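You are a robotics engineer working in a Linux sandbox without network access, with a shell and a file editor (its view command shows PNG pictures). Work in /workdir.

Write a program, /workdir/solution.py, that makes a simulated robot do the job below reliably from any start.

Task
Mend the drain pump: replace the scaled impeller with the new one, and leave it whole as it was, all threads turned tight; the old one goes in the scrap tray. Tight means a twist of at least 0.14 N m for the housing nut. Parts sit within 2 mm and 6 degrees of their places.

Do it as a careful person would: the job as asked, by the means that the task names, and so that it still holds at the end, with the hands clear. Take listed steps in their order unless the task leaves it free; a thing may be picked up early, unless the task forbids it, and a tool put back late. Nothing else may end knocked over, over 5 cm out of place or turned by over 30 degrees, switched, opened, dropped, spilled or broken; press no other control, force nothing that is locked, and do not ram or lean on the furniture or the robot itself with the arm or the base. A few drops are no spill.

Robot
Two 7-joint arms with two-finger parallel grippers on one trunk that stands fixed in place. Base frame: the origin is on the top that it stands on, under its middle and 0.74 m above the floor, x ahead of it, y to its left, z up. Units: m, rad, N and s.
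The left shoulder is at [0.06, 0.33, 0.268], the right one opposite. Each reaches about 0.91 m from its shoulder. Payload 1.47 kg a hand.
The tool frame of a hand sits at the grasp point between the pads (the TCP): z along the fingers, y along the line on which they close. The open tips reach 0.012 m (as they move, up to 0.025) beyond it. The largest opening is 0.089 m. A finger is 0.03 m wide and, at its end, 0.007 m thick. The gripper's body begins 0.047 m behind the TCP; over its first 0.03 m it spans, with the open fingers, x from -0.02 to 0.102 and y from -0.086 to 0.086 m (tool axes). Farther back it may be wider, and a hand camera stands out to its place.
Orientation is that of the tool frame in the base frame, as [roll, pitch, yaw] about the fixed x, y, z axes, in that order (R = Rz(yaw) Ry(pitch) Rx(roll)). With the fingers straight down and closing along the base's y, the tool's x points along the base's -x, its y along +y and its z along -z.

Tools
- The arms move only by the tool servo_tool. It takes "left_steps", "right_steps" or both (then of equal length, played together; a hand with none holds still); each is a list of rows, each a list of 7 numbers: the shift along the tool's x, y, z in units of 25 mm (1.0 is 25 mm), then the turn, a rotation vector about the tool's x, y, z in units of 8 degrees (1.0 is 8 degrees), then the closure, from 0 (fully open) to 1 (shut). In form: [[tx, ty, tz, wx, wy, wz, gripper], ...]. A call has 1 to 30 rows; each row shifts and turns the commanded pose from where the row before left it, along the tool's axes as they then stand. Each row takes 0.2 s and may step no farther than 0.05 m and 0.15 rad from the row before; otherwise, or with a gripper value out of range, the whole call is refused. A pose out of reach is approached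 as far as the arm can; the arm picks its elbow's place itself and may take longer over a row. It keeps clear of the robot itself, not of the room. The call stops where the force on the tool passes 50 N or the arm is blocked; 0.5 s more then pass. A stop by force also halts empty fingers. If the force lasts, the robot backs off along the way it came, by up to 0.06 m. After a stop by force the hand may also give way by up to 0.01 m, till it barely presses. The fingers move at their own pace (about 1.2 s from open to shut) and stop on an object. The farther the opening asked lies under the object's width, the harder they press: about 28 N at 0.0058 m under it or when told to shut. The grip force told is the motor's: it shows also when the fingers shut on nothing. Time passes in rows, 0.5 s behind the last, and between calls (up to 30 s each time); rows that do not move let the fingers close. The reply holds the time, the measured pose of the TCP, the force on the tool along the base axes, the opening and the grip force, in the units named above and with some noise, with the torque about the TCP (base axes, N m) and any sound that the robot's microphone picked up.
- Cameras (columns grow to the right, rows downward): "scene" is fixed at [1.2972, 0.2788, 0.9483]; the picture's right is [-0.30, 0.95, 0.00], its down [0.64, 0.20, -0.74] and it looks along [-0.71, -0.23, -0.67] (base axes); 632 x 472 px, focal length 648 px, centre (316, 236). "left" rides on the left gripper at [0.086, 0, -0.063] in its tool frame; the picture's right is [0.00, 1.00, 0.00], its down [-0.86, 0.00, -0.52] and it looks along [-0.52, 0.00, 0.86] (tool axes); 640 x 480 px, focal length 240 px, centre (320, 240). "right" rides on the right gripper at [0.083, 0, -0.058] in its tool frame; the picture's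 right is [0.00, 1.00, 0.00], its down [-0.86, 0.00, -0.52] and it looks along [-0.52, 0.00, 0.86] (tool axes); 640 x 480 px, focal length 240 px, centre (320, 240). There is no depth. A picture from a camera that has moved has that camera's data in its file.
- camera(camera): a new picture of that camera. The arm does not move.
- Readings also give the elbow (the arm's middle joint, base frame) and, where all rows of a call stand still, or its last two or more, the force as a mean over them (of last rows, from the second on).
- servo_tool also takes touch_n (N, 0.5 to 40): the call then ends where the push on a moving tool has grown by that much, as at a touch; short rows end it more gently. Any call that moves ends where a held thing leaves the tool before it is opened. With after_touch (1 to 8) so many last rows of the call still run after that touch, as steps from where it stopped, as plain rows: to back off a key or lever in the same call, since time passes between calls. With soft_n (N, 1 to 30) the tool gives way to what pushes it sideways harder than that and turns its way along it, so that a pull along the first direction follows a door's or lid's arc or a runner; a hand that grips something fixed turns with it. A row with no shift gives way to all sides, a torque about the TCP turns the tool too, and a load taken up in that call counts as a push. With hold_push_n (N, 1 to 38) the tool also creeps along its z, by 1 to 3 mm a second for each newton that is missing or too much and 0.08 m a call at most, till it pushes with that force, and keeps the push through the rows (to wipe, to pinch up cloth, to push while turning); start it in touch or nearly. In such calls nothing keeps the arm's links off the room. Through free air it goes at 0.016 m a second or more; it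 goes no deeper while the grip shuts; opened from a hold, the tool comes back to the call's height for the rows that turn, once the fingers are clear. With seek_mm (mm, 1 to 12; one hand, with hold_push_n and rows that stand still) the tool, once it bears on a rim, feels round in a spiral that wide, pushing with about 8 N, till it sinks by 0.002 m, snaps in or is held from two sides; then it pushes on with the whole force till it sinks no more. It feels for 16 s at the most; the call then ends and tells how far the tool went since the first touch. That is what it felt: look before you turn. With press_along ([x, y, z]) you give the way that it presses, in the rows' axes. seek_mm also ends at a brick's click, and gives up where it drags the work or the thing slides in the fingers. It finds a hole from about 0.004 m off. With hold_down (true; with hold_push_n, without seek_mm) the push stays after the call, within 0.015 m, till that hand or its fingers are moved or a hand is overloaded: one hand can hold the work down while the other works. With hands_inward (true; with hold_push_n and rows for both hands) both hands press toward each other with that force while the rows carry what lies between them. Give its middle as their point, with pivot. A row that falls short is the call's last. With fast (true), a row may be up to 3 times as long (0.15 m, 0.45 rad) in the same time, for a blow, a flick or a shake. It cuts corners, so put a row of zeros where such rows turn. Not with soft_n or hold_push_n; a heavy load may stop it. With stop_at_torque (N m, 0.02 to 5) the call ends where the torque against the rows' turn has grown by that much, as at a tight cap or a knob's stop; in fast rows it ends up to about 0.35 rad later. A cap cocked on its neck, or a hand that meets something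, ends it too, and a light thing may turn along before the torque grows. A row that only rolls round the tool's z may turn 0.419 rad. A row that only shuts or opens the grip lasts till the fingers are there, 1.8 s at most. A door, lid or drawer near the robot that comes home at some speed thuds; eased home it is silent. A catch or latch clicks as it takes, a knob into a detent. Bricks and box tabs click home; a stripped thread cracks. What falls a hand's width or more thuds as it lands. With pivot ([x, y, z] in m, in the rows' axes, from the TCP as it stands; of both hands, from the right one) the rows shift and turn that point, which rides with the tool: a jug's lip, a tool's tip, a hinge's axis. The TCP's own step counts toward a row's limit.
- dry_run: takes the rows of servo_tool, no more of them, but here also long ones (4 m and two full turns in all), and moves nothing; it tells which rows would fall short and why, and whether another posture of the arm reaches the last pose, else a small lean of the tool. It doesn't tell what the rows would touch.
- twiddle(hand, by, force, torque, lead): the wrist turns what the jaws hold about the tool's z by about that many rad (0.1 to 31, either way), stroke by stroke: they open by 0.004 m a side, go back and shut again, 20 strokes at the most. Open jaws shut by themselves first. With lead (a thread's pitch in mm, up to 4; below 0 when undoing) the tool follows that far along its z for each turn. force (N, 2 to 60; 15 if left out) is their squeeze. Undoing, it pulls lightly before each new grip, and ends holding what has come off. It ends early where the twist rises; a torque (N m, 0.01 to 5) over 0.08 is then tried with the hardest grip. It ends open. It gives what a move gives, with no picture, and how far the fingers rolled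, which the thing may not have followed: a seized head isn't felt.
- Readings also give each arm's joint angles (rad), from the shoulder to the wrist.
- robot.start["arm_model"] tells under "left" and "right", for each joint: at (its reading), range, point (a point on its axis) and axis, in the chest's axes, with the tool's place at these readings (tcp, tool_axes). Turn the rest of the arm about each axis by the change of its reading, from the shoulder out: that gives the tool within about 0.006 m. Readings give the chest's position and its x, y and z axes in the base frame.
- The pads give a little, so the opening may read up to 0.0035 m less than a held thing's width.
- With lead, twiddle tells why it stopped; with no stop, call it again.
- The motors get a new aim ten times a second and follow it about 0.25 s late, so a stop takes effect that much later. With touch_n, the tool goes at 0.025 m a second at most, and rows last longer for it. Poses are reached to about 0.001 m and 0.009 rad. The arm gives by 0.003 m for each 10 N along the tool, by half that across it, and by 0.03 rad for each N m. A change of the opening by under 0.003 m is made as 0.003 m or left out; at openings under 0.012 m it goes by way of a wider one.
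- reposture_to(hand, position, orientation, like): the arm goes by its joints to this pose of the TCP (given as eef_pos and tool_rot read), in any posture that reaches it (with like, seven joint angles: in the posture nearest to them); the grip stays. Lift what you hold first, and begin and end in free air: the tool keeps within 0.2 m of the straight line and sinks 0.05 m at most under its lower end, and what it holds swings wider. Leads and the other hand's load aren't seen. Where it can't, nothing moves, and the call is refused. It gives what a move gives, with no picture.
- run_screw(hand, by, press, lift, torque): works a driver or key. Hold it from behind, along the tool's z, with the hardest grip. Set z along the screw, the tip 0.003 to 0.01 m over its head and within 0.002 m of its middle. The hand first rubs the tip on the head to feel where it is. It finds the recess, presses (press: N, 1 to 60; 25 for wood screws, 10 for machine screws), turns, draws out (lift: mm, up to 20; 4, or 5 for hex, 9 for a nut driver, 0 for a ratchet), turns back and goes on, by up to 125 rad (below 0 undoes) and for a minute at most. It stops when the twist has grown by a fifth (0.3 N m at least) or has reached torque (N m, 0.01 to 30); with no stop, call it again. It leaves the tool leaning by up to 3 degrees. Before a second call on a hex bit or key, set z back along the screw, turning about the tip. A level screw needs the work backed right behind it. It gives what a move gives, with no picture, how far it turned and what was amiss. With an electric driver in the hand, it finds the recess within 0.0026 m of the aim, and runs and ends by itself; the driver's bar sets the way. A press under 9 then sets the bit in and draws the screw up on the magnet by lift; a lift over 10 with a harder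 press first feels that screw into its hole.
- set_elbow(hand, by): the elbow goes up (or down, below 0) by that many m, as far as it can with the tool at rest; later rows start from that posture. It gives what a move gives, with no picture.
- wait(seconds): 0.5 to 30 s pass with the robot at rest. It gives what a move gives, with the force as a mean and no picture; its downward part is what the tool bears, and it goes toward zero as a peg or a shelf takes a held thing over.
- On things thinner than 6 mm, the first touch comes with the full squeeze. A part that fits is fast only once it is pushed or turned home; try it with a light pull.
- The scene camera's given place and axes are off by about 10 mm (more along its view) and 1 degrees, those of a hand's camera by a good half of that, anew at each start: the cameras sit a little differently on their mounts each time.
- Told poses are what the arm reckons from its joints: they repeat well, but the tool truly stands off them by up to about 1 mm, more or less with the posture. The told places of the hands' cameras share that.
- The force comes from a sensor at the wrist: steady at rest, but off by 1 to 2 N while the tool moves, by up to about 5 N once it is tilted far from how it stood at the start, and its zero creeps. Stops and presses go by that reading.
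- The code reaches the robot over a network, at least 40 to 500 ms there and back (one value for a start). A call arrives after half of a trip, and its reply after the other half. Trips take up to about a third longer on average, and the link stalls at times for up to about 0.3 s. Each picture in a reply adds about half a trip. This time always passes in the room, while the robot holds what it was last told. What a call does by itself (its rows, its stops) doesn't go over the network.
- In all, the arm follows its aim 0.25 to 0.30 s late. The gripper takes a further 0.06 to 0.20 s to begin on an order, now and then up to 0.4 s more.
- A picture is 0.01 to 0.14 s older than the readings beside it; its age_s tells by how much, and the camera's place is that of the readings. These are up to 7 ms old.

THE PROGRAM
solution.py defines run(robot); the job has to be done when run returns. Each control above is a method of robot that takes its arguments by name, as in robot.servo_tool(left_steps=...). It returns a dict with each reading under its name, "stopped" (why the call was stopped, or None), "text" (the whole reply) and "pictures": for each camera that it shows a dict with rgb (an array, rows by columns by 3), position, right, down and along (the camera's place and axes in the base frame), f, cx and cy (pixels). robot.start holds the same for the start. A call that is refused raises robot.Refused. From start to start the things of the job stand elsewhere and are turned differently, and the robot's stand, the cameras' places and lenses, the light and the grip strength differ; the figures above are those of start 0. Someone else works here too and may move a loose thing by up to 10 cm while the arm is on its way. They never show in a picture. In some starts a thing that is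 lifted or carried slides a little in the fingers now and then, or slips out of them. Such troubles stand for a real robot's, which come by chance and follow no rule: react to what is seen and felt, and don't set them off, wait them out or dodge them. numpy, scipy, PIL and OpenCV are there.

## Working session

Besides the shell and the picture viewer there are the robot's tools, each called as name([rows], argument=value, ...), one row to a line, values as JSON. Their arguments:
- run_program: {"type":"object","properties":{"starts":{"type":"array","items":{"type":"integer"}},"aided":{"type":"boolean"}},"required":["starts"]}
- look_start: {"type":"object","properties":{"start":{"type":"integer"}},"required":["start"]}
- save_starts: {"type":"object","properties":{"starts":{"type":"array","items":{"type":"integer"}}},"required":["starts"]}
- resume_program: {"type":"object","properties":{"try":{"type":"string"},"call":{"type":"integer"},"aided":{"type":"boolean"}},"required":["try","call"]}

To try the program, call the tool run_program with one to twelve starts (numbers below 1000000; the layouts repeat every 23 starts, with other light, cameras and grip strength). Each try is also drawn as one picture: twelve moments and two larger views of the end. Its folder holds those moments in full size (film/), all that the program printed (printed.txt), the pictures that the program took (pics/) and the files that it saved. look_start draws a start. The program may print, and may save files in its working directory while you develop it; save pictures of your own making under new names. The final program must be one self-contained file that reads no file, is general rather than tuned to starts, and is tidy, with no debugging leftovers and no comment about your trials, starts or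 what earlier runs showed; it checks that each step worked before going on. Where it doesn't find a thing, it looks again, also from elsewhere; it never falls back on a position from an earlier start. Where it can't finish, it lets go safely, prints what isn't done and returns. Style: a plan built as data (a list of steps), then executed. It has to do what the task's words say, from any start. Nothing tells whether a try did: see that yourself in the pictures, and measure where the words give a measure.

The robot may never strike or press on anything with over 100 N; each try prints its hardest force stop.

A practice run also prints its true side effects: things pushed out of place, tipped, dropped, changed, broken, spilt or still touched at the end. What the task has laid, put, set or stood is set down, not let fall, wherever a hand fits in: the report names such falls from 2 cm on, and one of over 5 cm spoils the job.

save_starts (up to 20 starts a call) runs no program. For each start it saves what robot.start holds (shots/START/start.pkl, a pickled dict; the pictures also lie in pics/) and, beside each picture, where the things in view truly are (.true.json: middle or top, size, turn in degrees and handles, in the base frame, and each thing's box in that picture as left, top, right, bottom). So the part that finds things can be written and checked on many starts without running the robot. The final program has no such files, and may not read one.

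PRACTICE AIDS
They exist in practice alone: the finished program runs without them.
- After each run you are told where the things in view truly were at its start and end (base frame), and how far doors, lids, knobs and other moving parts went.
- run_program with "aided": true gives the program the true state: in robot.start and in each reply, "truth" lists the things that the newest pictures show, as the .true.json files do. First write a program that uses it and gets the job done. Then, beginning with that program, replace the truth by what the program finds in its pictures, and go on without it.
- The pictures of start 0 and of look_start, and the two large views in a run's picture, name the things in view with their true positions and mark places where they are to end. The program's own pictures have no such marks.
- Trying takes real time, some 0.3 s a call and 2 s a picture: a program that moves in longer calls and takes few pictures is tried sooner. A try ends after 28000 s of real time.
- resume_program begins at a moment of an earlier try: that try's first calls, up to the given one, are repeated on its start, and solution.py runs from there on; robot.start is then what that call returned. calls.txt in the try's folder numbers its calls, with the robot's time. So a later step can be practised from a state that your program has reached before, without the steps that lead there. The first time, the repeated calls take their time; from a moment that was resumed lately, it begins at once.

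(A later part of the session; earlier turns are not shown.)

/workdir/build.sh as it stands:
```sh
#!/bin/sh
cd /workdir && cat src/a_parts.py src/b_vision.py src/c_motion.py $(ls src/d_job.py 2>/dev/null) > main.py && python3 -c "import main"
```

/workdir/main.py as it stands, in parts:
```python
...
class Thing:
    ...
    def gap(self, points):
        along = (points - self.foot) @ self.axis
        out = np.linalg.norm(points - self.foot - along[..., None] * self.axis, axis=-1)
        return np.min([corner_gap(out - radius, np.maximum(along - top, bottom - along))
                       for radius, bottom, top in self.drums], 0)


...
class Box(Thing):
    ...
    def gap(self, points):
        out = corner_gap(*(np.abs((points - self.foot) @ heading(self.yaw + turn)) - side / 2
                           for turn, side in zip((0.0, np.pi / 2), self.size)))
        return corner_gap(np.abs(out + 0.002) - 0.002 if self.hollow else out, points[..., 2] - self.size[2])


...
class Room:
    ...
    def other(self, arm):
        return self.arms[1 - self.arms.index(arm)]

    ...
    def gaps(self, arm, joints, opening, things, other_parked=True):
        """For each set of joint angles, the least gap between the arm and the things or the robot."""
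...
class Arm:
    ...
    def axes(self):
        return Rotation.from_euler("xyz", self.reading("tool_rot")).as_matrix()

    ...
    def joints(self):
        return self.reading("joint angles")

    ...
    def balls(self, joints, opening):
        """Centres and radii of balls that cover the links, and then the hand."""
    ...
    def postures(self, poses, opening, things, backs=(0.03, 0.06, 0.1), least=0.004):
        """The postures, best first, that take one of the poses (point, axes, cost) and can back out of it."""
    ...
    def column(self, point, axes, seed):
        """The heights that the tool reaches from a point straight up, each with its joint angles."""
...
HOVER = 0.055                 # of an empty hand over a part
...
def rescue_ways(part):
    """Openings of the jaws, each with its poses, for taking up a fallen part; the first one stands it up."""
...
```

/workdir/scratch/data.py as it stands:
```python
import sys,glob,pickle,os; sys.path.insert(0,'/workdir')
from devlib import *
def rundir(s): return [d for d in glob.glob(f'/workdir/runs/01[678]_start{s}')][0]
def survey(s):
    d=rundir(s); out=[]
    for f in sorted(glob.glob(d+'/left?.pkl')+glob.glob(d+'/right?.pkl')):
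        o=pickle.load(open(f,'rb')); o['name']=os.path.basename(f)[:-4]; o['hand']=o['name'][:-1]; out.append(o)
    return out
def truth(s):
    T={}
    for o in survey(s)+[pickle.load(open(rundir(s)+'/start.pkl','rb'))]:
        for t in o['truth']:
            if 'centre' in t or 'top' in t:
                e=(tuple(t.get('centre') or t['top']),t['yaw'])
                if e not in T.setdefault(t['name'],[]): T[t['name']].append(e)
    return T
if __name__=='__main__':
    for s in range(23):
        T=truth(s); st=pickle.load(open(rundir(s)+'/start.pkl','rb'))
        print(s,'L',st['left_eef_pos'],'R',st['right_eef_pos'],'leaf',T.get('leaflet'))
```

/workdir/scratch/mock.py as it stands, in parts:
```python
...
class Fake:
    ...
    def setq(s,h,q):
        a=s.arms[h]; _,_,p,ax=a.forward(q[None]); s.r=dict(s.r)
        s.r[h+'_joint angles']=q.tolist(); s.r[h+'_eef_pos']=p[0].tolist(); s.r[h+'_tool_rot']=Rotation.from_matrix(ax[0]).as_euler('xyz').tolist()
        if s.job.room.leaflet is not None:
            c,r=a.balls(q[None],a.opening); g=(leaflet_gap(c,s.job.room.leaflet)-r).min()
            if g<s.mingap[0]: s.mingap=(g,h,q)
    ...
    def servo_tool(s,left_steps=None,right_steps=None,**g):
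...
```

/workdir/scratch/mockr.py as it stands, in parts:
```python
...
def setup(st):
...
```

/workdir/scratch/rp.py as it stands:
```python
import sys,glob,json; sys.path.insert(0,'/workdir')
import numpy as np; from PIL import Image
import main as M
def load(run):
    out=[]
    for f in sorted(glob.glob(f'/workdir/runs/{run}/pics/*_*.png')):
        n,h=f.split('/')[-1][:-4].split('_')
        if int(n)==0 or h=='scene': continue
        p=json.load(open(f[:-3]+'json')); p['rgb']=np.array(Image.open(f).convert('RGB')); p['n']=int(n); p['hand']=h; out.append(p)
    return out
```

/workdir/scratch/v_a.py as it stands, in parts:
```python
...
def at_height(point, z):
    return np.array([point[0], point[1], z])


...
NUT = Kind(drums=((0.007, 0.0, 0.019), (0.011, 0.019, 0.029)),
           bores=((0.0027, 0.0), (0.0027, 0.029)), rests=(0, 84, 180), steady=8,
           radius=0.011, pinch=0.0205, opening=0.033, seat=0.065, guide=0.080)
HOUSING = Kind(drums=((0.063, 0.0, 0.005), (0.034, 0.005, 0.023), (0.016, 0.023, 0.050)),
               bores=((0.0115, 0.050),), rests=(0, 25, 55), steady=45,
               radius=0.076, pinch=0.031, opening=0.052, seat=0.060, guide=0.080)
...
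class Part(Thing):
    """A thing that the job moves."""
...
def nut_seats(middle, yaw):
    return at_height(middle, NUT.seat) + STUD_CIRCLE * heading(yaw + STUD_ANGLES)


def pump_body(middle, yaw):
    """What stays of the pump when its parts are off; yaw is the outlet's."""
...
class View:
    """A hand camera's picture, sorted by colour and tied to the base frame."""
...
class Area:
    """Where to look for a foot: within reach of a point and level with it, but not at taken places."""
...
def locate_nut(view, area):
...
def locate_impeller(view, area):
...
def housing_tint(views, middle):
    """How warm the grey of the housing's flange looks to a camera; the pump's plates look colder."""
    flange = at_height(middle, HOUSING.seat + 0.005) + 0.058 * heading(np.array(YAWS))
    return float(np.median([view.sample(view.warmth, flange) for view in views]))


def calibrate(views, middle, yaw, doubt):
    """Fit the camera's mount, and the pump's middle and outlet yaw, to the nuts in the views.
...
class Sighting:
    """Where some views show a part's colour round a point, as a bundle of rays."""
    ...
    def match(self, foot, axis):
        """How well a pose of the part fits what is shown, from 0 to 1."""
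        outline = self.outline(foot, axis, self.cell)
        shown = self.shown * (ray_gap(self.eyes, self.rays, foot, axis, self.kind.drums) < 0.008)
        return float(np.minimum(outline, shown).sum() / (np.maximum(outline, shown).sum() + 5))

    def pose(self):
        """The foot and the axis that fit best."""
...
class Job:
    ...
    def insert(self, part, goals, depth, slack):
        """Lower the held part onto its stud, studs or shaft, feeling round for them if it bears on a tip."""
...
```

View /workdir/runs/035_start427/film.png

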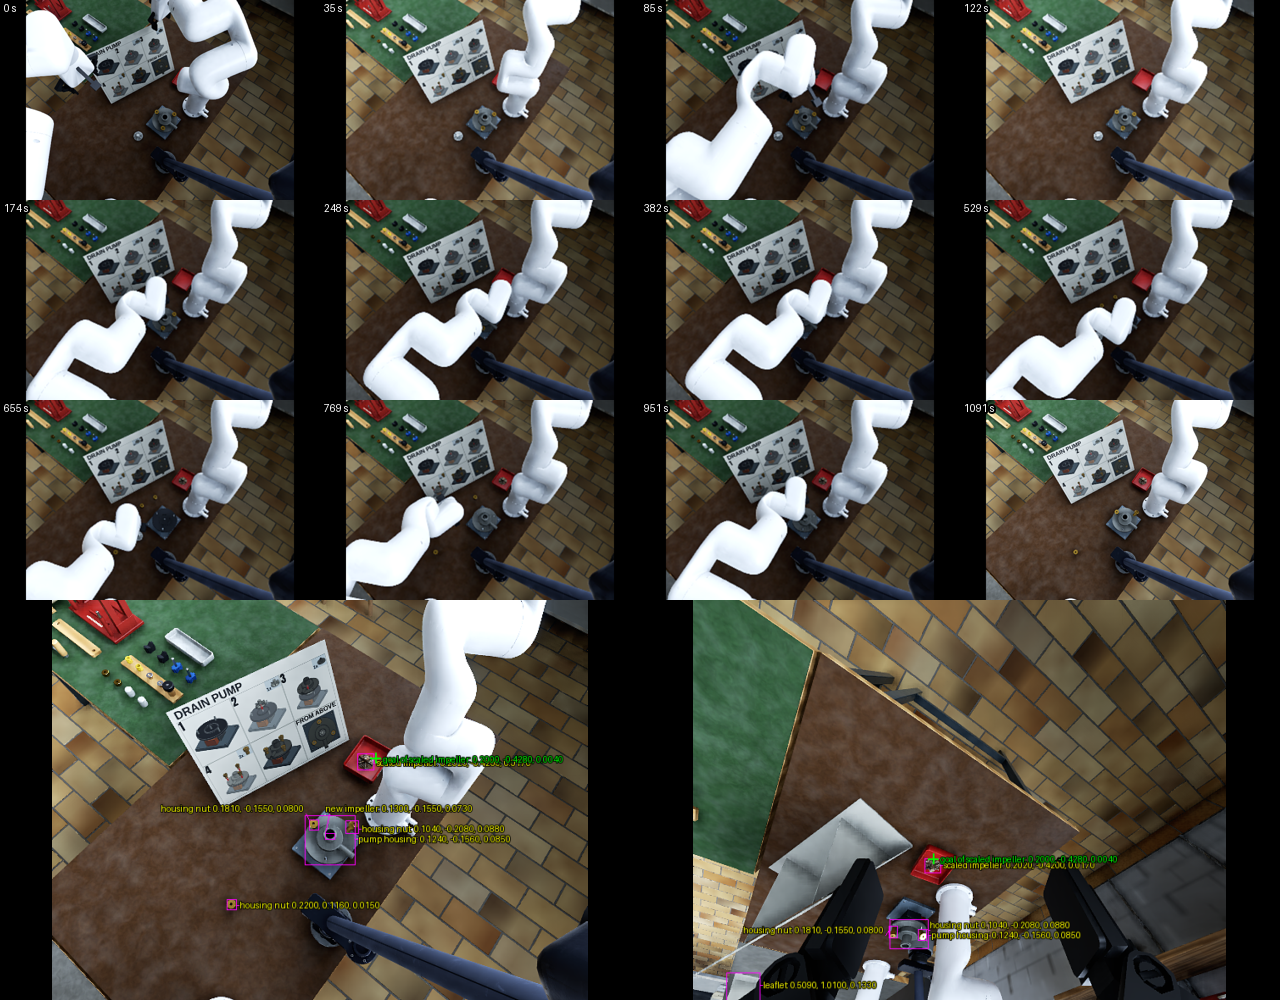

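```bash
cd /workdir; ls runs/035_start427/pics | grep png | tr '\n' ' '; sed -n 470,500p runs/035_start427/calls.txt
```

```text
000_left.png 000_right.png 000_scene.png 006_right.png 009_right.png 011_right.png 013_right.png 016_right.png 021_left.png 023_left.png 026_left.png 028_left.png 030_left.png 040_right.png 043_right.png 045_right.png 048_right.png 060_left.png 062_left.png 068_left.png 071_left.png 081_right.png 133_left.png 277_left.png 316_left.png 330_left.png 338_right.png 359_left.png 366_right.png 376_left.png 390_left.png 393_left.png 404_left.png 409_left.png 416_left.png 418_left.png 420_left.png 422_left.png 445_left.png 447_left.png 450_left.png 452_left.png 468_left.png 471_left.png 473_left.png 475_left.png 478_left.png 561_left.png 568_left.png 573_left.png 577_left.png 580_left.png 470 990.9 s servo_tool
471 992.4 s servo_tool
472 993.8 s servo_tool
473 995.3 s servo_tool
474 996.7 s servo_tool
475 999.7 s servo_tool
476 1001.2 s servo_tool
477 1002.5 s servo_tool
478 1005.1 s servo_tool
479 1006.3 s servo_tool
480 1007.8 s servo_tool
481 1009.2 s servo_tool
482 1010.6 s servo_tool
483 1012.1 s servo_tool
484 1013.5 s servo_tool
485 1015.0 s servo_tool
486 1016.4 s servo_tool
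487 1017.8 s servo_tool
488 1019.3 s servo_tool
489 1020.7 s servo_tool
490 1022.1 s servo_tool
491 1023.6 s servo_tool
492 1025.0 s servo_tool
493 1026.5 s servo_tool
494 1027.9 s servo_tool
495 1029.3 s servo_tool
496 1030.6 s servo_tool
497 1031.8 s servo_tool
498 1032.8 s servo_tool
499 1033.8 s servo_tool
500 1035.7 s reposture_to
```

```bash
cd /workdir; python -c "
import cv2,numpy as np
fs=['404','409','416','418','420','422','445','447','450','452','468','471','473','475','478','561','568','573','577','580']
T=[]
for f in fs:
    im=cv2.imread(f'runs/035_start427/pics/{f}_left.png')[40:340,120:520].copy(); cv2.putText(im,f,(5,20),0,.7,(0,255,255),2); T.append(im)
cv2.imwrite('/tmp/s.png',np.vstack([np.hstack(T[i:i+4]) for i in range(0,20,4)]))
"; grep -n camera runs/035_start427/calls.txt | tail -22 | tr '\n' ';'
```

```text
339:339 694.1 s camera;342:342 698.6 s camera;353:353 722.7 s camera;357:357 728.2 s camera;364:364 739.7 s camera;366:366 742.1 s camera;368:368 745.7 s camera;370:370 751.8 s camera;391:391 804.7 s camera;393:393 807.1 s camera;395:395 810.8 s camera;397:397 816.3 s camera;413:413 853.4 s camera;415:415 857.5 s camera;417:417 861.1 s camera;419:419 867.1 s camera;422:422 871.1 s camera;502:502 1037.0 s camera;509:509 1052.4 s camera;513:513 1061.2 s camera;517:517 1069.7 s camera;520:520 1074.2 s camera;
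```

View /tmp/s.png

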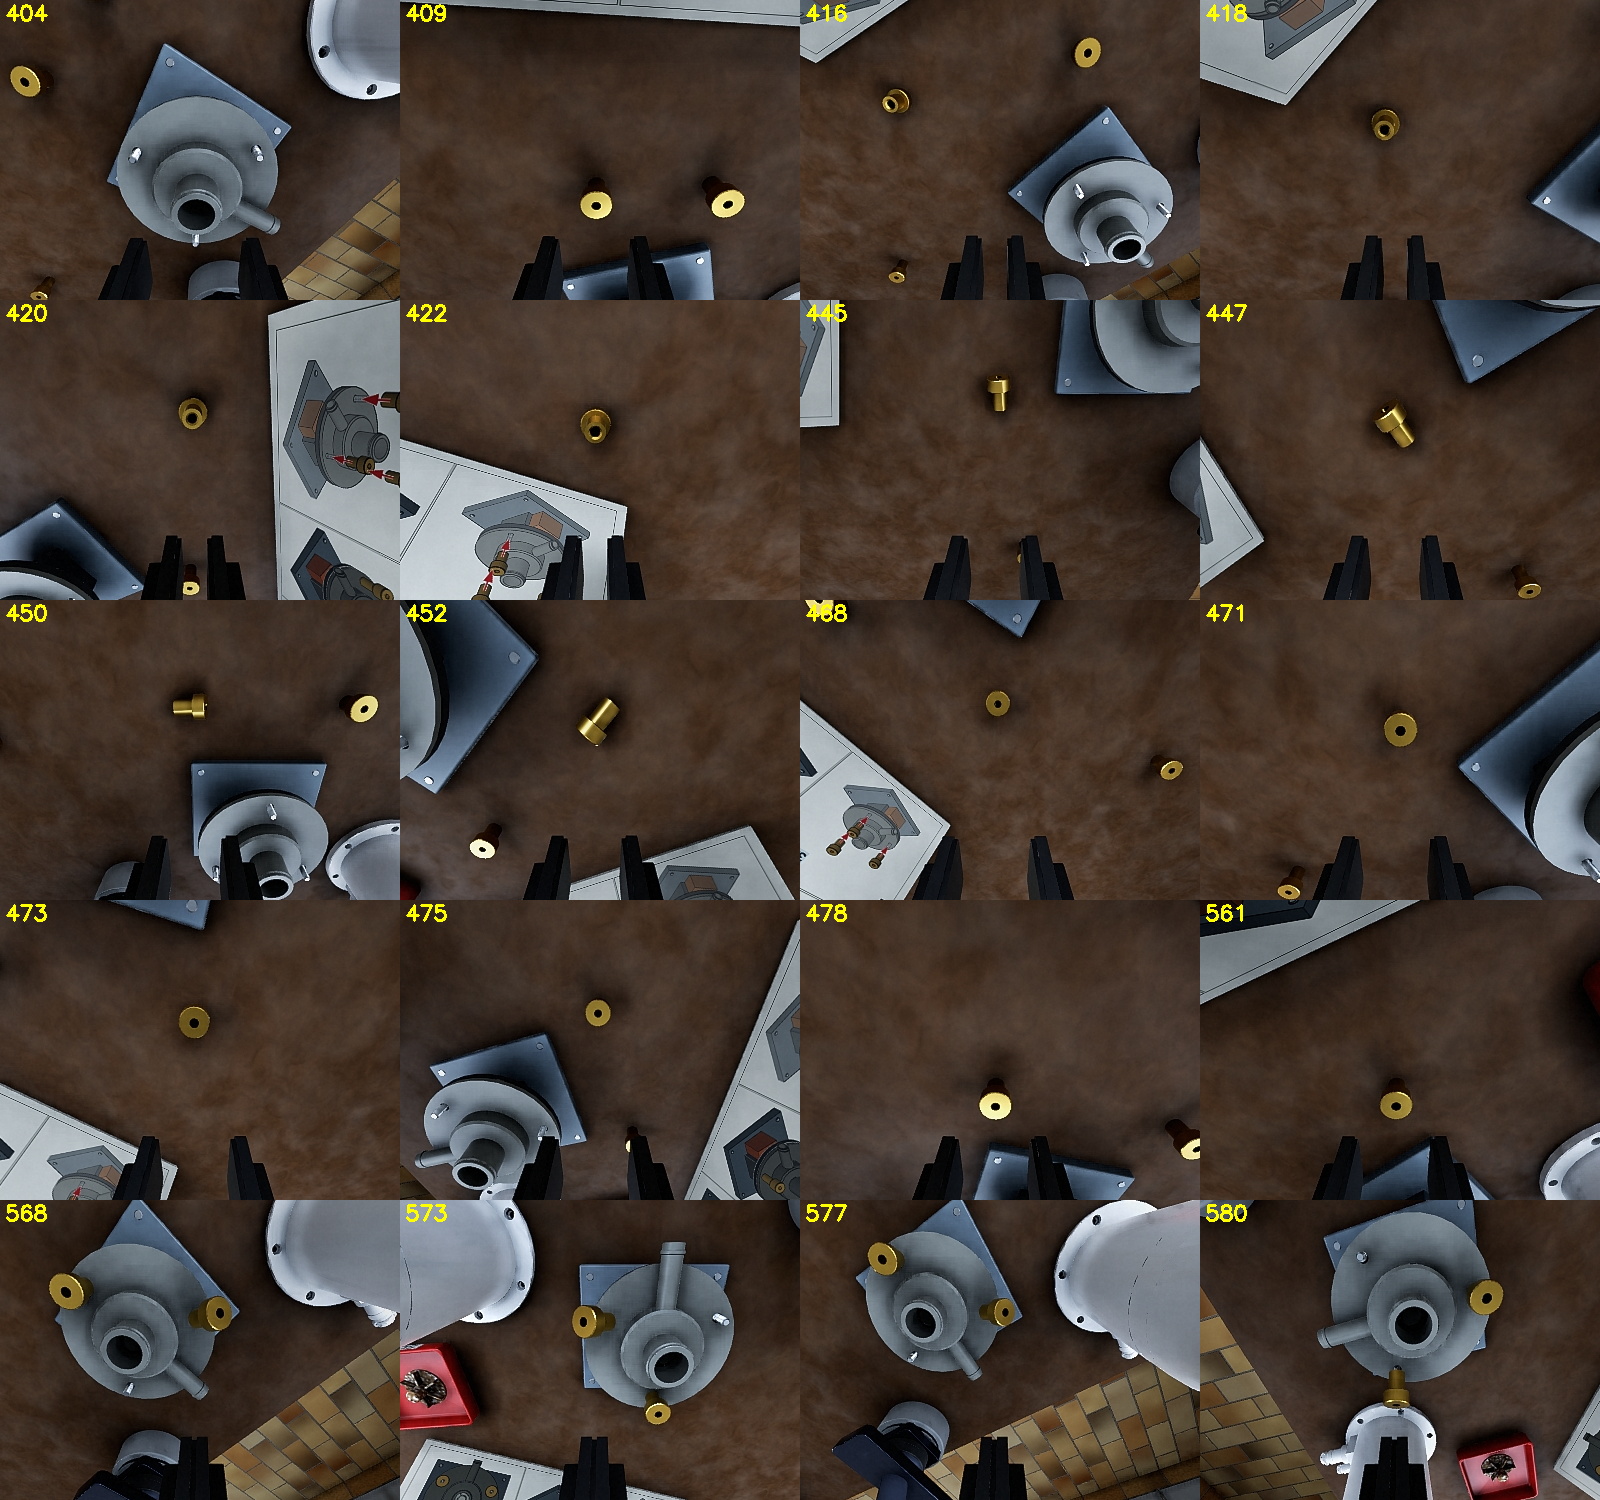

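```bash
cd /workdir; cp solution.py scratch/v_a_check.py; cmp scratch/v_a_check.py scratch/v_a.py; cat > solution.py <<'E'
import numpy as np, pickle
def run(robot):
    s=robot.start
    print({k:v for k,v in s.items() if k not in('pictures','text','truth','arm_model')})
    o=robot.wait(seconds=0.5); print(o['text'])
    for n in (1,3,6):
        print(robot.dry_run(left_steps=[[0,0,-1,0,0,0,0.5]]*n)['text'])
    for n in range(6):
        o=robot.servo_tool(left_steps=[[0,0,-1,0,0,0,0.5],[0,0,0,0,0,0,0.5]]); print(o['left_eef_pos'],o['left_joint angles'],o['stopped'],[l for l in o['text'].split('\n') if not l.startswith(('left_','right_','chest','time'))])
E
```

```text
(no output)
```

resume_program(try="035_start427", call=521, aided=true)

```text
start 427: the program ran to its end; ended at 1084 s after 10 calls; force stops 0; side effects: none; picture: runs/036_start427/film.png
truly, at the start (base frame, m): new impeller middle [0.191, -0.014, 0.013], turned -115.0 degrees; pump housing middle [0.124, -0.155, 0.085], turned -90.0 degrees; housing nut middle [0.181, -0.155, 0.08], turned -90.0 degrees; housing nut middle [0.106, -0.11, 0.08], turned -90.0 degrees; housing nut middle [0.106, -0.2, 0.08], turned -90.0 degrees; scaled impeller middle [0.13, -0.155, 0.073], turned -90.0 degrees; scrap tray top [0.2, -0.428, 0.004], turned -85.0 degrees; leaflet middle [0.445, -0.285, 0.133], turned -110.0 degrees; scrap tray middle [0.2, -0.428, 0.013], turned -85.0 degrees
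truly, at the end (base frame, m): new impeller middle [0.13, -0.155, 0.073], turned -156.0 degrees; pump housing middle [0.124, -0.156, 0.085], turned -90.0 degrees; housing nut middle [0.181, -0.155, 0.08], turned 98.0 degrees; housing nut middle [0.106, -0.2, 0.086], turned -76.0 degrees; scaled impeller middle [0.202, -0.42, 0.017], turned 61.0 degrees; scrap tray top [0.2, -0.428, 0.004], turned -85.0 degrees; scrap tray middle [0.2, -0.428, 0.013], turned -85.0 degrees; leaflet middle [0.445, -0.285, 0.133], turned -110.0 degrees
1, 0.0, 0.0], 'left_gripper_width': 0.034, 'left_finger_force': 0.1, 'left_joint angles': [1.464, 0.227, 0.021, 1.836, -0.007, 1.08, 2.796], 'left_elbow': [0.0712, 0.214, 0.542], 'right_eef_pos': [0.3537, -0.7835, 0.3697], 'right_tool_rot': [-3.139, -0.002, -0.957], 'right_contact_force': [0.0, 0.0, 0.0], 'right_mean force': [0.04, 0.07, 0.07], 'right_torque': [0.01, -0.01, 0.02], 'right_gripper_width': 0.0888, 'right_finger_force': 0.1, 'right_joint angles': [1.813, -0.258, -2.731, 1.332, -0.101, 1.569, 0.026], 'right_elbow': [0.1099, -0.4429, 0.539], "left joints allow a turn about the tool's z of": [1.222, -0.175], 'chest position': [0.0001, 0.0, 0.2679], 'chest axes': [[1.0, 0.0, 0.0], [0.0, 1.0, 0.0], [0.0, 0.0, 1.0]]}
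time_s: 1077.0
left_eef_pos: [0.1068, -0.1992, 0.2018]
left_tool_rot: [3.141, -0.002, 1.309]
left_contact_force: [0.0, 0.0, 0.3]
left_mean force: [-0.01, 0.05, 0.15]
left_torque: [0.0, 0.0, 0.01]
left_gripper_width: 0.034
left_finger_force: 0.0
left_joint angles: [1.464, 0.227, 0.021, 1.836, -0.007, 1.08, 2.796]
left_elbow: [0.0712, 0.214, 0.542]
right_eef_pos: [0.3537, -0.7835, 0.3697]
right_tool_rot: [-3.139, -0.002, -0.957]
right_contact_force: [0.1, 0.1, 0.1]
right_mean force: [0.06, 0.07, 0.07]
right_torque: [-0.01, 0.01, 0.01]
right_gripper_width: 0.0888
right_finger_force: 0.0
right_joint angles: [1.813, -0.258, -2.731, 1.332, -0.101, 1.569, 0.026]
right_elbow: [0.1099, -0.4429, 0.539]
chest position: [0.0001, 0.0, 0.2679]
chest axes: [[1.0, 0.0, 0.0], [0.0, 1.0, 0.0], [0.0, 0.0, 1.0]]
every row is in reach
every row is in reach
every row is in reach
[0.1067, -0.199, 0.2269] [1.461, 0.206, 0.024, 1.791, -0.007, 1.147, 2.796] None ["left joints allow a turn about the tool's z of: [1.047, -0.175]"]
[0.1064, -0.1995, 0.2521] [1.457, 0.192, 0.028, 1.735, -0.007, 1.215, 2.796] None ["left joints allow a turn about the tool's z of: [1.396, -0.175]"]
[0.1063, -0.1988, 0.2771] [1.456, 0.182, 0.031, 1.677, -0.007, 1.283, 2.796] None ["left joints allow a turn about the tool's z of: [2.618, -0.175]"]
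[0.1068, -0.199, 0.3024] [1.45, 0.18, 0.035, 1.607, -0.007, 1.354, 2.796] None ["left joints allow a turn about the tool's z of: [2.618, -0.175]"]
[0.1071, -0.1991, 0.3271] [1.449, 0.183, 0.038, 1.531, -0.009, 1.428, 2.796] None ["left joints allow a turn about the tool's z of: [5.934, -0.175]"]
[0.1068, -0.1991, 0.3522] [1.445, 0.195, 0.044, 1.445, -0.009, 1.503, 2.796] None ["left joints allow a turn about the tool's z of: [5.934, -0.175]"]
```

```bash
cd /workdir; cp scratch/v_a.py solution.py; ./build.sh; cat > scratch/t427.py <<'E'
import sys; sys.path.insert(0,'/workdir/scratch')
from rp import *
np.set_printoptions(precision=4,suppress=True,linewidth=200)
P={p['n']:p for p in load('035_start427')}
mid=np.array([0.13,-0.155,0]); yaw=np.pi
V=[M.View(P[n],np.zeros(6)) for n in (60,62,68,71)]
fit=M.calibrate(V,mid,yaw,0.02); print(fit)
mount,mid,yaw=fit; tint=M.housing_tint([M.View(P[n],mount) for n in (60,62,68,71)],mid)
g=mid+np.array([[0.1*np.cos(a),0.1*np.sin(a),0] for a in np.linspace(0,6.28,200)])
def view(n): return M.View(P[n],mount,tint,g)
seats=M.nut_seats(mid,yaw); print(seats)
nut=M.Part('n',seats[1],M.NUT.drums,0,M.UP,M.View.golden,M.NUT,M.locate_nut,seats[1])
n1=M.Part('n',seats[0],M.NUT.drums,0,M.UP,M.View.golden,M.NUT,M.locate_nut,seats[0])
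h=M.Part('h',M.at_height(mid,.06),M.HOUSING.drums,yaw,M.UP,M.View.plain,M.HOUSING)
others=M.pump_body(mid,yaw)+[n1,h]
s=M.Sighting([view(n) for n in (573,577,580)],nut,seats[1]+0.02*M.UP,others); f,a=s.pose(); print(f,a,np.degrees(np.arccos(a[2])),s.match(f,a),s.match(seats[1]+0.006*M.UP,M.UP))
for n in (568,573,577,580): print(n,M.locate_nut(view(n),M.Area(seats[1]+0.006*M.UP,0.01)))
for n in (359,376,390,393):
    for c in ([0.191,-0.014,0],M.at_height(mid,.06)):
        r=M.locate_impeller(view(n),M.Area(np.array(c),0.015)); print(n,r and (r[0],np.degrees(r[1])))
E
python scratch/t427.py; python -c "
import cv2,numpy as np
fs=['359','376','390','393']
T=[]
for f in fs:
    im=cv2.imread(f'runs/035_start427/pics/{f}_left.png')[100:300,200:440].copy(); im=cv2.resize(im,None,fx=3,fy=3,interpolation=cv2.INTER_CUBIC); cv2.putText(im,f,(5,20),0,.7,(0,255,255),2); T.append(im)
cv2.imwrite('/tmp/s.png',np.vstack([np.hstack(T[i:i+2]) for i in range(0,4,2)]))
"
```

```text
(array([ 0.0021, -0.0011, -0.0008, -0.0054,  0.0005,  0.0057]), array([ 0.1301, -0.1553,  0.    ]), np.float64(3.1418477520486707))
[[ 0.1811 -0.1553  0.065 ]
 [ 0.1061 -0.2003  0.065 ]
 [ 0.1061 -0.1103  0.065 ]]
[ 0.1067 -0.1993  0.0757] [-0.1935 -0.6244  0.7567] 40.8226897058854 0.8893672552839212 0.3663494577653342
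568 (array([ 0.1034, -0.2053,  0.071 ]), 0.0)
573 (array([ 0.1001, -0.199 ,  0.071 ]), 0.0)
577 (array([ 0.112 , -0.2032,  0.071 ]), 0.0)
580 (array([ 0.1148, -0.2023,  0.071 ]), 0.0)
359 None
359 None
376 (array([ 0.1912, -0.0146,  0.    ]), np.float64(5.0))
376 None
390 None
390 (array([ 0.1301, -0.1547,  0.06  ]), np.float64(24.000000000000004))
393 None
393 None
```

View /tmp/s.png

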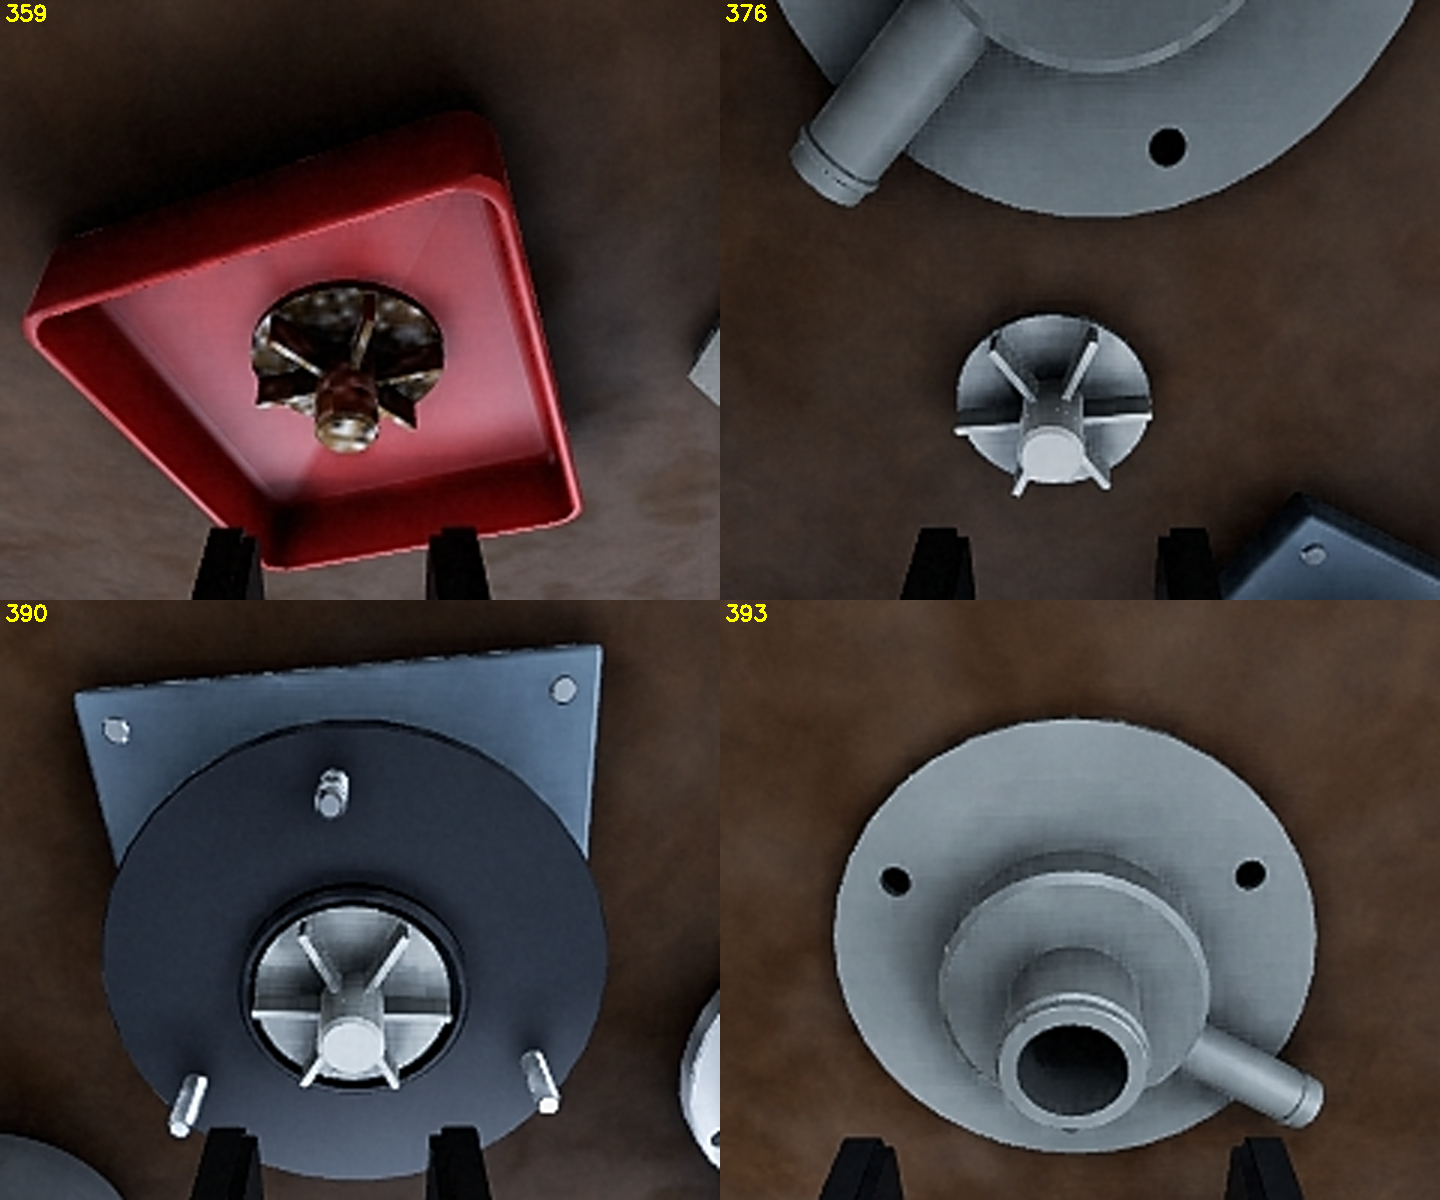

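```bash
cd /workdir; cat scratch/mockr.py; cat scratch/mock.py 2>/dev/null | head -120; cat scratch/mockall.sh
```

```text
"""rescue planning on random fallen parts"""
import sys; sys.path.insert(0,'/workdir/scratch')
from mock import *
def setup(st):
    f=Fake(st); job=Job(f); f.bind(job); T=data.truth(st)
    views=[View(o['pic'],np.zeros(6)) for o in data.survey(st)]
    Arm.look=lambda self: (f.camera(self.name),types.SimpleNamespace(yaw=yaw_of(self.axes)))[1]
    rv=Job.read_views
    def read(self): self.views=views; return rv(self)
    job.read_views=lambda: read(job)
    (c,yaw),=T['pump housing'][:1]; yaw=np.radians(yaw-90); mid=at_height(c,0)-0.006*heading(yaw)
    main.calibrate=lambda *a:(np.zeros(6),mid,yaw)
    main.housing_tint=lambda *a:0
    job.locate=lambda *a:True; job.sighting=lambda *a:types.SimpleNamespace(match=lambda *a:1)
    main.locate_tray=lambda v,a:(at_height(T['scrap tray'][0][0],0),np.radians(T['scrap tray'][0][1]))
    def lower(arm,point,*a): arm.move(point); return 0
    job.lower=lower
    job.survey(); job.measure(); return f,job
if __name__=='__main__':
  name=sys.argv[1]; lean=float(sys.argv[2]); N=int(sys.argv[3])
  for st in sys.argv[4:]:
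    f,job=setup(int(st)); rng=np.random.default_rng(int(st)); part=job.parts[name]; inland=job.room.inland(); out=[]; t0=time.time()
    lg=Job.let_go; ca=Job.carry; gr=Job.grasp
    def let_go(arm,place,level): out[-1]+=f">{np.degrees(tilt_of(arm.axes)):.0f}={np.degrees(np.arccos(min(1,(arm.axes@arm.hold.axis)[2]))):.0f}"; ax=arm.axes@arm.hold.axis; job.fall=ax; lg(job,arm,place,level)
    def search(part):
        ax=job.fall; l=np.degrees(np.arccos(min(1,ax[2]))); job.look_at(part.foot+0.01*UP,0.12,job.hands); out[-1]+=','
        if l<(17 if part.kind is NUT else 70): part.place='table'; return
        part.axis=leaning(azimuth(ax),np.radians(part.kind.rests[1])); part.foot[2]-=lowest(part.foot,part.axis,part.drums); part.place='fallen'
    job.search=search
    def carry(arm,goals,back):
        job.use(arm); g=next((g for g in goals[:8] if arm.skim(g,back)),None); out[-1]+='~' if g else '/'; return (g or arm.travel(goals,back)).point
    def grasp(arm,part,grip,w): out[-1]+=f"{arm.name[0]}{np.degrees(tilt_of(grip.axes)):.0f}"+('L' if w[1]>2*part.kind.radius+0.007 else ''); f.neck=w[1]-0.006; gr(job,arm,part,grip,w)
    job.let_go=let_go; job.carry=carry; job.grasp=grasp
    for i in range(N):
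        part.place='lost'
        while True:
            p=job.room.pump.foot+rng.uniform(0.06,0.25)*heading(rng.uniform(0,7)); c=((p-GRID[0,0])/CELL).round().astype(int)
            if inland[c[0],c[1]]>0.02 and job.room.clearance(p+0.011*UP,job.room.things([part],True)+[a.base for a in job.arms])>part.radius+0.004: break
        part.axis=leaning(rng.uniform(0,7),np.radians(lean)); part.foot=p-part.kind.height/2*part.axis; part.foot[2]-=lowest(part.foot,part.axis,part.drums); part.place='fallen'
        out.append('')
        for a in job.arms: a.tried.clear()
        try: job.recover(part)
        except Trouble as e:
            out[-1]+=f'[{str(e)[-22:]} {p[:2].round(2)}]'
            for a in job.arms: a.hold=None
        for a in job.arms: a.back_out()
    print(st,job.worker.name,'cpu',round(time.time()-t0),' '.join(out),flush=True)
"""kinematic mock: checks the planning on all layouts"""
import types,sys,time,pickle,copy; sys.path.insert(0,'/workdir'); sys.path.insert(0,'/workdir/scratch')
import main; from main import *
import data
np.set_printoptions(precision=3,suppress=True,linewidth=200)
class Fake:
    class Refused(Exception): pass
    def __init__(s,st):
        s.start=pickle.load(open(data.rundir(st)+'/start.pkl','rb')); s.r={k:v for k,v in s.start.items() if k not in('pictures',)}
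        s.neck=0; s.t=0; s.mingap=(1,''); s.log=[]; s.calls=0
    def bind(s,job): s.job=job; s.arms={a.name:a for a in job.arms}
    def setq(s,h,q):
        a=s.arms[h]; _,_,p,ax=a.forward(q[None]); s.r=dict(s.r)
        s.r[h+'_joint angles']=q.tolist(); s.r[h+'_eef_pos']=p[0].tolist(); s.r[h+'_tool_rot']=Rotation.from_matrix(ax[0]).as_euler('xyz').tolist()
        if s.job.room.leaflet is not None:
            c,r=a.balls(q[None],a.opening); g=(leaflet_gap(c,s.job.room.leaflet)-r).min()
            if g<s.mingap[0]: s.mingap=(g,h,q)
    def reposture_to(s,hand,position,orientation,like):
        s.calls+=1; s.t+=3; s.setq(hand,np.array(like)); s.r['stopped']=None; return s.r
    def servo_tool(s,left_steps=None,right_steps=None,**g):
        h='left' if left_steps else 'right'; rows=left_steps or right_steps; a=s.arms[h]; s.calls+=1
        q=np.array(s.r[h+'_joint angles']); _,_,p,ax=a.forward(q[None]); p,ax=p[0],ax[0]
        assert len(rows)<=30
        s.t+=0.9
        for r in rows:
            d=np.array(r[:3])*0.025; w=np.radians(np.array(r[3:6])*8); s.t+=max(0.2,np.linalg.norm(d)/0.025 if 'touch_n' in g else 0)
            assert np.linalg.norm(d)<=0.05 and (np.linalg.norm(w)<=0.15 or (np.abs(r[:5]).max()==0 and abs(w[2])<=0.419)),r
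            assert 0<=r[6]<=1
            p=p+ax@d; ax=ax@Rotation.from_rotvec(w).as_matrix()
            if np.abs(r[:6]).max()>0:
                q0=q; q,ok=a.inverse(p[None],ax[None],q[None]); q=q[0]
                if not ok[0] and (abs(q[6])>3.05 or np.linalg.norm(a.forward(q[None])[2][0]-p)>0.002) or abs(q[6]-q0[6])>1: print('   !! row not reached',h,q,p)
                s.setq(h,q)
        s.r=dict(s.r); w=(1-rows[-1][6])*WIDEST
        if w<0.001: w=s.neck
        s.r[h+'_gripper_width']=w; s.r['stopped']=None
        if 'stop_at_torque' in g and s.nut.turned<4.5: s.r['stopped']='torque'
        s.r[h+'_torque']=[0,0,0.2 if w==s.neck else 0]
        return s.r
    def camera(s,camera): s.t+=0.5; return {'pictures':{camera:None}}
def runmock(st,verbose=False):
    f=Fake(st); job=Job(f); f.bind(job); T=data.truth(st)
    views=[View(o['pic'],np.zeros(6)) for o in data.survey(st)]
    Arm.look=lambda self: (f.camera(self.name),types.SimpleNamespace(yaw=yaw_of(self.axes)))[1]
    rv=Job.read_views
    def read(self): self.views=views; return rv(self)
    job.read_views=lambda: read(job)
    (c,yaw),=T['pump housing'][:1]; yaw=np.radians(yaw-90); mid=at_height(c,0)-0.006*heading(yaw)
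    main.calibrate=lambda *a:(np.zeros(6),mid,yaw)
    main.housing_tint=lambda *a:0
    job.locate=lambda *a:True; job.sighting=lambda *a:types.SimpleNamespace(match=lambda *a:1)
    main.locate_tray=lambda v,a:(at_height(T['scrap tray'][0][0],0),np.radians(T['scrap tray'][0][1]))
    main.locate_scaled=lambda v,a:(1,0)
    def lower(arm,point,*a): arm.move(point); return 0
    job.lower=lower
    out=[]
    pk=Job.pick; sd=Job.let_go; sk=Job.carry
    def pick(arm,part,grips): grip=grips[0]; f.neck=part.kind.neck; out.append(f"{arm.name[0]}^{part.name[:3]}"+(f"t{np.degrees(tilt_of(grip.axes)):.0f}" if abs(tilt_of(grip.axes))>.05 else '')+(f"s{grip.joints[2]:.1f}" if grip.joints[2] else '')); pk(job,arm,part,grips)
    def setd(arm,foot,grips,place): grip=grips[0]; out.append(f"{arm.name[0]}v{place[:2]}{foot[:2].round(2)}"+(f"t{np.degrees(tilt_of(grip.axes)):.0f}" if abs(tilt_of(grip.axes))>.05 else '')); sd(job,arm,foot,grips,place)
    def setd(arm,place,level): out.append(f"{arm.name[0]}v{place[:2]}{arm.point[:2].round(2) if place!='pump' else ''}"+(f"t{np.degrees(tilt_of(arm.axes)):.0f}" if abs(tilt_of(arm.axes))>.05 else '')); sd(job,arm,place,level)
    def carry(arm,goals,back):
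        job.use(arm); g=next((g for g,b in product(goals[:16],(0,1,2)) if arm.skim(g,back,b)),None); out.append('~' if g else '/'); return (g or arm.travel(goals,back)).point
    job.pick=pick; job.let_go=setd; job.carry=carry
    t0=time.time(); ok=True
    for title,step,*names in PLAN:
        parts=[job.parts[n] for n in names]
        if parts: f.neck=parts[0].kind.neck; f.nut=parts[0]
        if verbose: print(title,round(f.t),round(time.time()-t0,1))
        if not job.attempt(step,*parts): print('FAILED',title); ok=False; break
    spans=[round(job.turning_place(job.parts[n])[1],1) for n in NUTS] if ok else 0
    print(st,job.worker and job.worker.name,[round(float(job.room.clearance(a.pivots[1],[])),2) for a in job.arms],'spans',spans,len(job.parts['housing'].grip_yaws),'t',round(f.t),'calls',f.calls,'cpu',round(time.time()-t0),'leafgap',round(f.mingap[0],3),' '.join(out))
if __name__=='__main__':
    for st in sys.argv[1:]:
        try: runmock(int(st),len(sys.argv)==2)
        except Exception as e:
            if len(sys.argv)==2: raise
            print(st,'EXC',repr(e))
cd /workdir
(timeout 560 python3 scratch/mock.py 0 1 2 3 4 5 6 7 8 9 10 11 > scratch/m1.txt 2>&1 & timeout 560 python3 scratch/mock.py 12 13 14 15 16 17 18 19 20 21 22 > scratch/m2.txt 2>&1; wait); cat scratch/m1.txt scratch/m2.txt | grep -v '^    \|\^^' | uniq -c | cut -c6-${1:-330}
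```

```bash
cd /workdir; cat > scratch/m427.py <<'E'
import sys; sys.path.insert(0,'/workdir/scratch')
from mockr import *
f,job=setup(13); L,R=job.arms
f.setq('left',np.array([1.464, 0.227, 0.021, 1.836, -0.007, 1.08, 2.796])); f.setq('right',np.array([1.813, -0.258, -2.731, 1.332, -0.101, 1.569, 0.026])); R.parking=R.joints; R.parked=True
for a in job.arms: a.aim=a.point,a.axes
n=job.parts['second nut']; n.foot=np.array([0.1067,-0.1993,0.0757]); n.axis=np.array([-0.1935,-0.6244,0.7567]); n.place='fallen'
job.parts['third nut'].place='table'; job.parts['third nut'].foot=np.array([.22,.116,0]); job.parts['new impeller'].place='pump'; job.parts['new impeller'].foot=job.parts['new impeller'].home; job.parts['scaled impeller'].place='lost'
things=job.room.things([n],closely=True)
for least in (0.002,-0.003):
  for i,(o,poses) in enumerate(rescue_ways(n)):
    for arm in job.arms:
        g=arm.postures(poses,o,things,(0.025,HOVER),least)
        print(least,i,arm.name,len(g))
        for x in g[:3]:
            c,r=arm.balls(x.joints[None],o); print('    ',x.point,x.axes[:,2],x.joints,'gap',job.room.gaps(arm,x.joints[None],o,things),'base',(job.room.other(arm).base.gap(c[0])-r).min())
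E
python scratch/m427.py
```

```text
0.002 0 left 0
0.002 0 right 0
0.002 1 left 0
0.002 1 right 0
0.002 2 left 0
0.002 2 right 5
     [ 0.102 -0.214  0.109] [-0.087 -0.279 -0.956] [ 2.163 -1.478 -1.     2.998 -0.784  1.767  0.792] gap [0.015] base 0.3579451359688409
     [ 0.103 -0.213  0.11 ] [-0.125 -0.404 -0.906] [ 1.244 -0.719  0.     2.978 -0.012  1.319 -0.021] gap [0.009] base 0.33995100315553034
     [ 0.103 -0.213  0.11 ] [-0.125 -0.404 -0.906] [ 1.693 -0.795 -0.5    2.967 -0.298  1.369  0.265] gap [0.009] base 0.3399510031555306
0.002 3 left 0
0.002 3 right 72
     [ 0.102 -0.214  0.109] [-0.087 -0.279 -0.956] [ 2.163 -1.478 -1.     2.998 -0.784  1.767  0.792] gap [0.017] base 0.3579451359688409
     [ 0.103 -0.213  0.11 ] [-0.125 -0.404 -0.906] [ 1.244 -0.719  0.     2.978 -0.012  1.319 -0.021] gap [0.009] base 0.33995100315553034
     [ 0.103 -0.213  0.11 ] [-0.125 -0.404 -0.906] [ 1.693 -0.795 -0.5    2.967 -0.298  1.369  0.265] gap [0.009] base 0.3399510031555306
-0.003 0 left 0
-0.003 0 right 0
-0.003 1 left 0
-0.003 1 right 1
     [ 0.103 -0.211  0.11 ] [-0.148 -0.478 -0.866] [ 2.184 -0.963 -1.     2.873 -0.56   1.551 -2.553] gap [-0.001] base 0.3242354139316083
-0.003 2 left 0
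-0.003 2 right 10
     [ 0.102 -0.214  0.109] [-0.087 -0.279 -0.956] [ 2.163 -1.478 -1.     2.998 -0.784  1.767  0.792] gap [0.015] base 0.3579451359688409
     [ 0.103 -0.213  0.11 ] [-0.125 -0.404 -0.906] [ 1.244 -0.719  0.     2.978 -0.012  1.319 -0.021] gap [0.009] base 0.33995100315553034
     [ 0.103 -0.213  0.11 ] [-0.125 -0.404 -0.906] [ 1.693 -0.795 -0.5    2.967 -0.298  1.369  0.265] gap [0.009] base 0.3399510031555306
-0.003 3 left 0
-0.003 3 right 121
     [ 0.102 -0.214  0.109] [-0.087 -0.279 -0.956] [ 2.163 -1.478 -1.     2.998 -0.784  1.767  0.792] gap [0.017] base 0.3579451359688409
     [ 0.103 -0.213  0.11 ] [-0.125 -0.404 -0.906] [ 1.244 -0.719  0.     2.978 -0.012  1.319 -0.021] gap [0.009] base 0.33995100315553034
     [ 0.103 -0.213  0.11 ] [-0.125 -0.404 -0.906] [ 1.693 -0.795 -0.5    2.967 -0.298  1.369  0.265] gap [0.009] base 0.3399510031555306
```

```bash
cd /workdir; cat >> scratch/m427.py <<'E'
L.opening=0.034
for h,q in L.column(L.point,L.axes,L.joints): print(round(h,3),q,job.room.gaps(L,q[None],0.034,things))
E
python scratch/m427.py | tail -14; cat > solution.py <<'E'
import numpy as np, pickle
def run(robot):
    print(robot.dry_run(left_steps=[[0,0,-1,0,0,0,0.5]]*10)['text'])
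    for n in range(2):
        o=robot.servo_tool(left_steps=[[0,0,-1.09,0,0,0,0.5]]*4+[[0,0,0,0,0,0,0.5]]); print(o['left_eef_pos'],o['left_joint angles'],o['stopped'],[l for l in o['text'].split('\n') if not l.startswith(('left_','right_','chest','time'))])
E
```

```text
-0.003 2 left 0
-0.003 2 right 10
     [ 0.102 -0.214  0.109] [-0.087 -0.279 -0.956] [ 2.163 -1.478 -1.     2.998 -0.784  1.767  0.792] gap [0.015] base 0.3579451359688409
     [ 0.103 -0.213  0.11 ] [-0.125 -0.404 -0.906] [ 1.244 -0.719  0.     2.978 -0.012  1.319 -0.021] gap [0.009] base 0.33995100315553034
     [ 0.103 -0.213  0.11 ] [-0.125 -0.404 -0.906] [ 1.693 -0.795 -0.5    2.967 -0.298  1.369  0.265] gap [0.009] base 0.3399510031555306
-0.003 3 left 0
-0.003 3 right 121
     [ 0.102 -0.214  0.109] [-0.087 -0.279 -0.956] [ 2.163 -1.478 -1.     2.998 -0.784  1.767  0.792] gap [0.017] base 0.3579451359688409
     [ 0.103 -0.213  0.11 ] [-0.125 -0.404 -0.906] [ 1.244 -0.719  0.     2.978 -0.012  1.319 -0.021] gap [0.009] base 0.33995100315553034
     [ 0.103 -0.213  0.11 ] [-0.125 -0.404 -0.906] [ 1.693 -0.795 -0.5    2.967 -0.298  1.369  0.265] gap [0.009] base 0.3399510031555306
0.37 [ 1.95  -0.25  -2.9    1.327 -0.059  1.571  0.   ] [0.216]
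0.38 [ 1.953 -0.26  -2.899  1.285 -0.062  1.604  0.001] [0.216]
0.4 [ 1.961 -0.286 -2.898  1.19  -0.068  1.674  0.004] [0.216]
0.42 [ 1.972 -0.322 -2.896  1.079 -0.078  1.749  0.007] [0.216]
```

resume_program(try="035_start427", call=521, aided=true)

```text
start 427: the program ran to its end; ended at 1079 s after 3 calls; force stops 0; side effects: none; picture: runs/037_start427/film.png
truly, at the start (base frame, m): new impeller middle [0.191, -0.014, 0.013], turned -115.0 degrees; pump housing middle [0.124, -0.155, 0.085], turned -90.0 degrees; housing nut middle [0.181, -0.155, 0.08], turned -90.0 degrees; housing nut middle [0.106, -0.11, 0.08], turned -90.0 degrees; housing nut middle [0.106, -0.2, 0.08], turned -90.0 degrees; scaled impeller middle [0.13, -0.155, 0.073], turned -90.0 degrees; scrap tray top [0.2, -0.428, 0.004], turned -85.0 degrees; leaflet middle [0.445, -0.285, 0.133], turned -110.0 degrees; scrap tray middle [0.2, -0.428, 0.013], turned -85.0 degrees
truly, at the end (base frame, m): new impeller middle [0.13, -0.155, 0.073], turned -156.0 degrees; pump housing middle [0.124, -0.156, 0.085], turned -90.0 degrees; housing nut middle [0.181, -0.155, 0.08], turned 98.0 degrees; housing nut middle [0.106, -0.2, 0.086], turned -76.0 degrees; scaled impeller middle [0.202, -0.42, 0.017], turned 61.0 degrees; scrap tray top [0.2, -0.428, 0.004], turned -85.0 degrees
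every row is in reach
[0.1064, -0.199, 0.3114] [1.45, 0.18, 0.037, 1.58, -0.007, 1.381, 2.796] None ["left joints allow a turn about the tool's z of: [2.793, -0.175]"]
[0.1065, -0.1989, 0.4205] [1.443, 0.272, 0.052, 1.14, -0.016, 1.731, 2.8] None ["left joints allow a turn about the tool's z of: [5.934, -0.175]"]
```

```bash
cd /workdir; cat > solution.py <<'E'
def run(robot):
    print(robot.start['text'])
E
```

```text
(no output)
```

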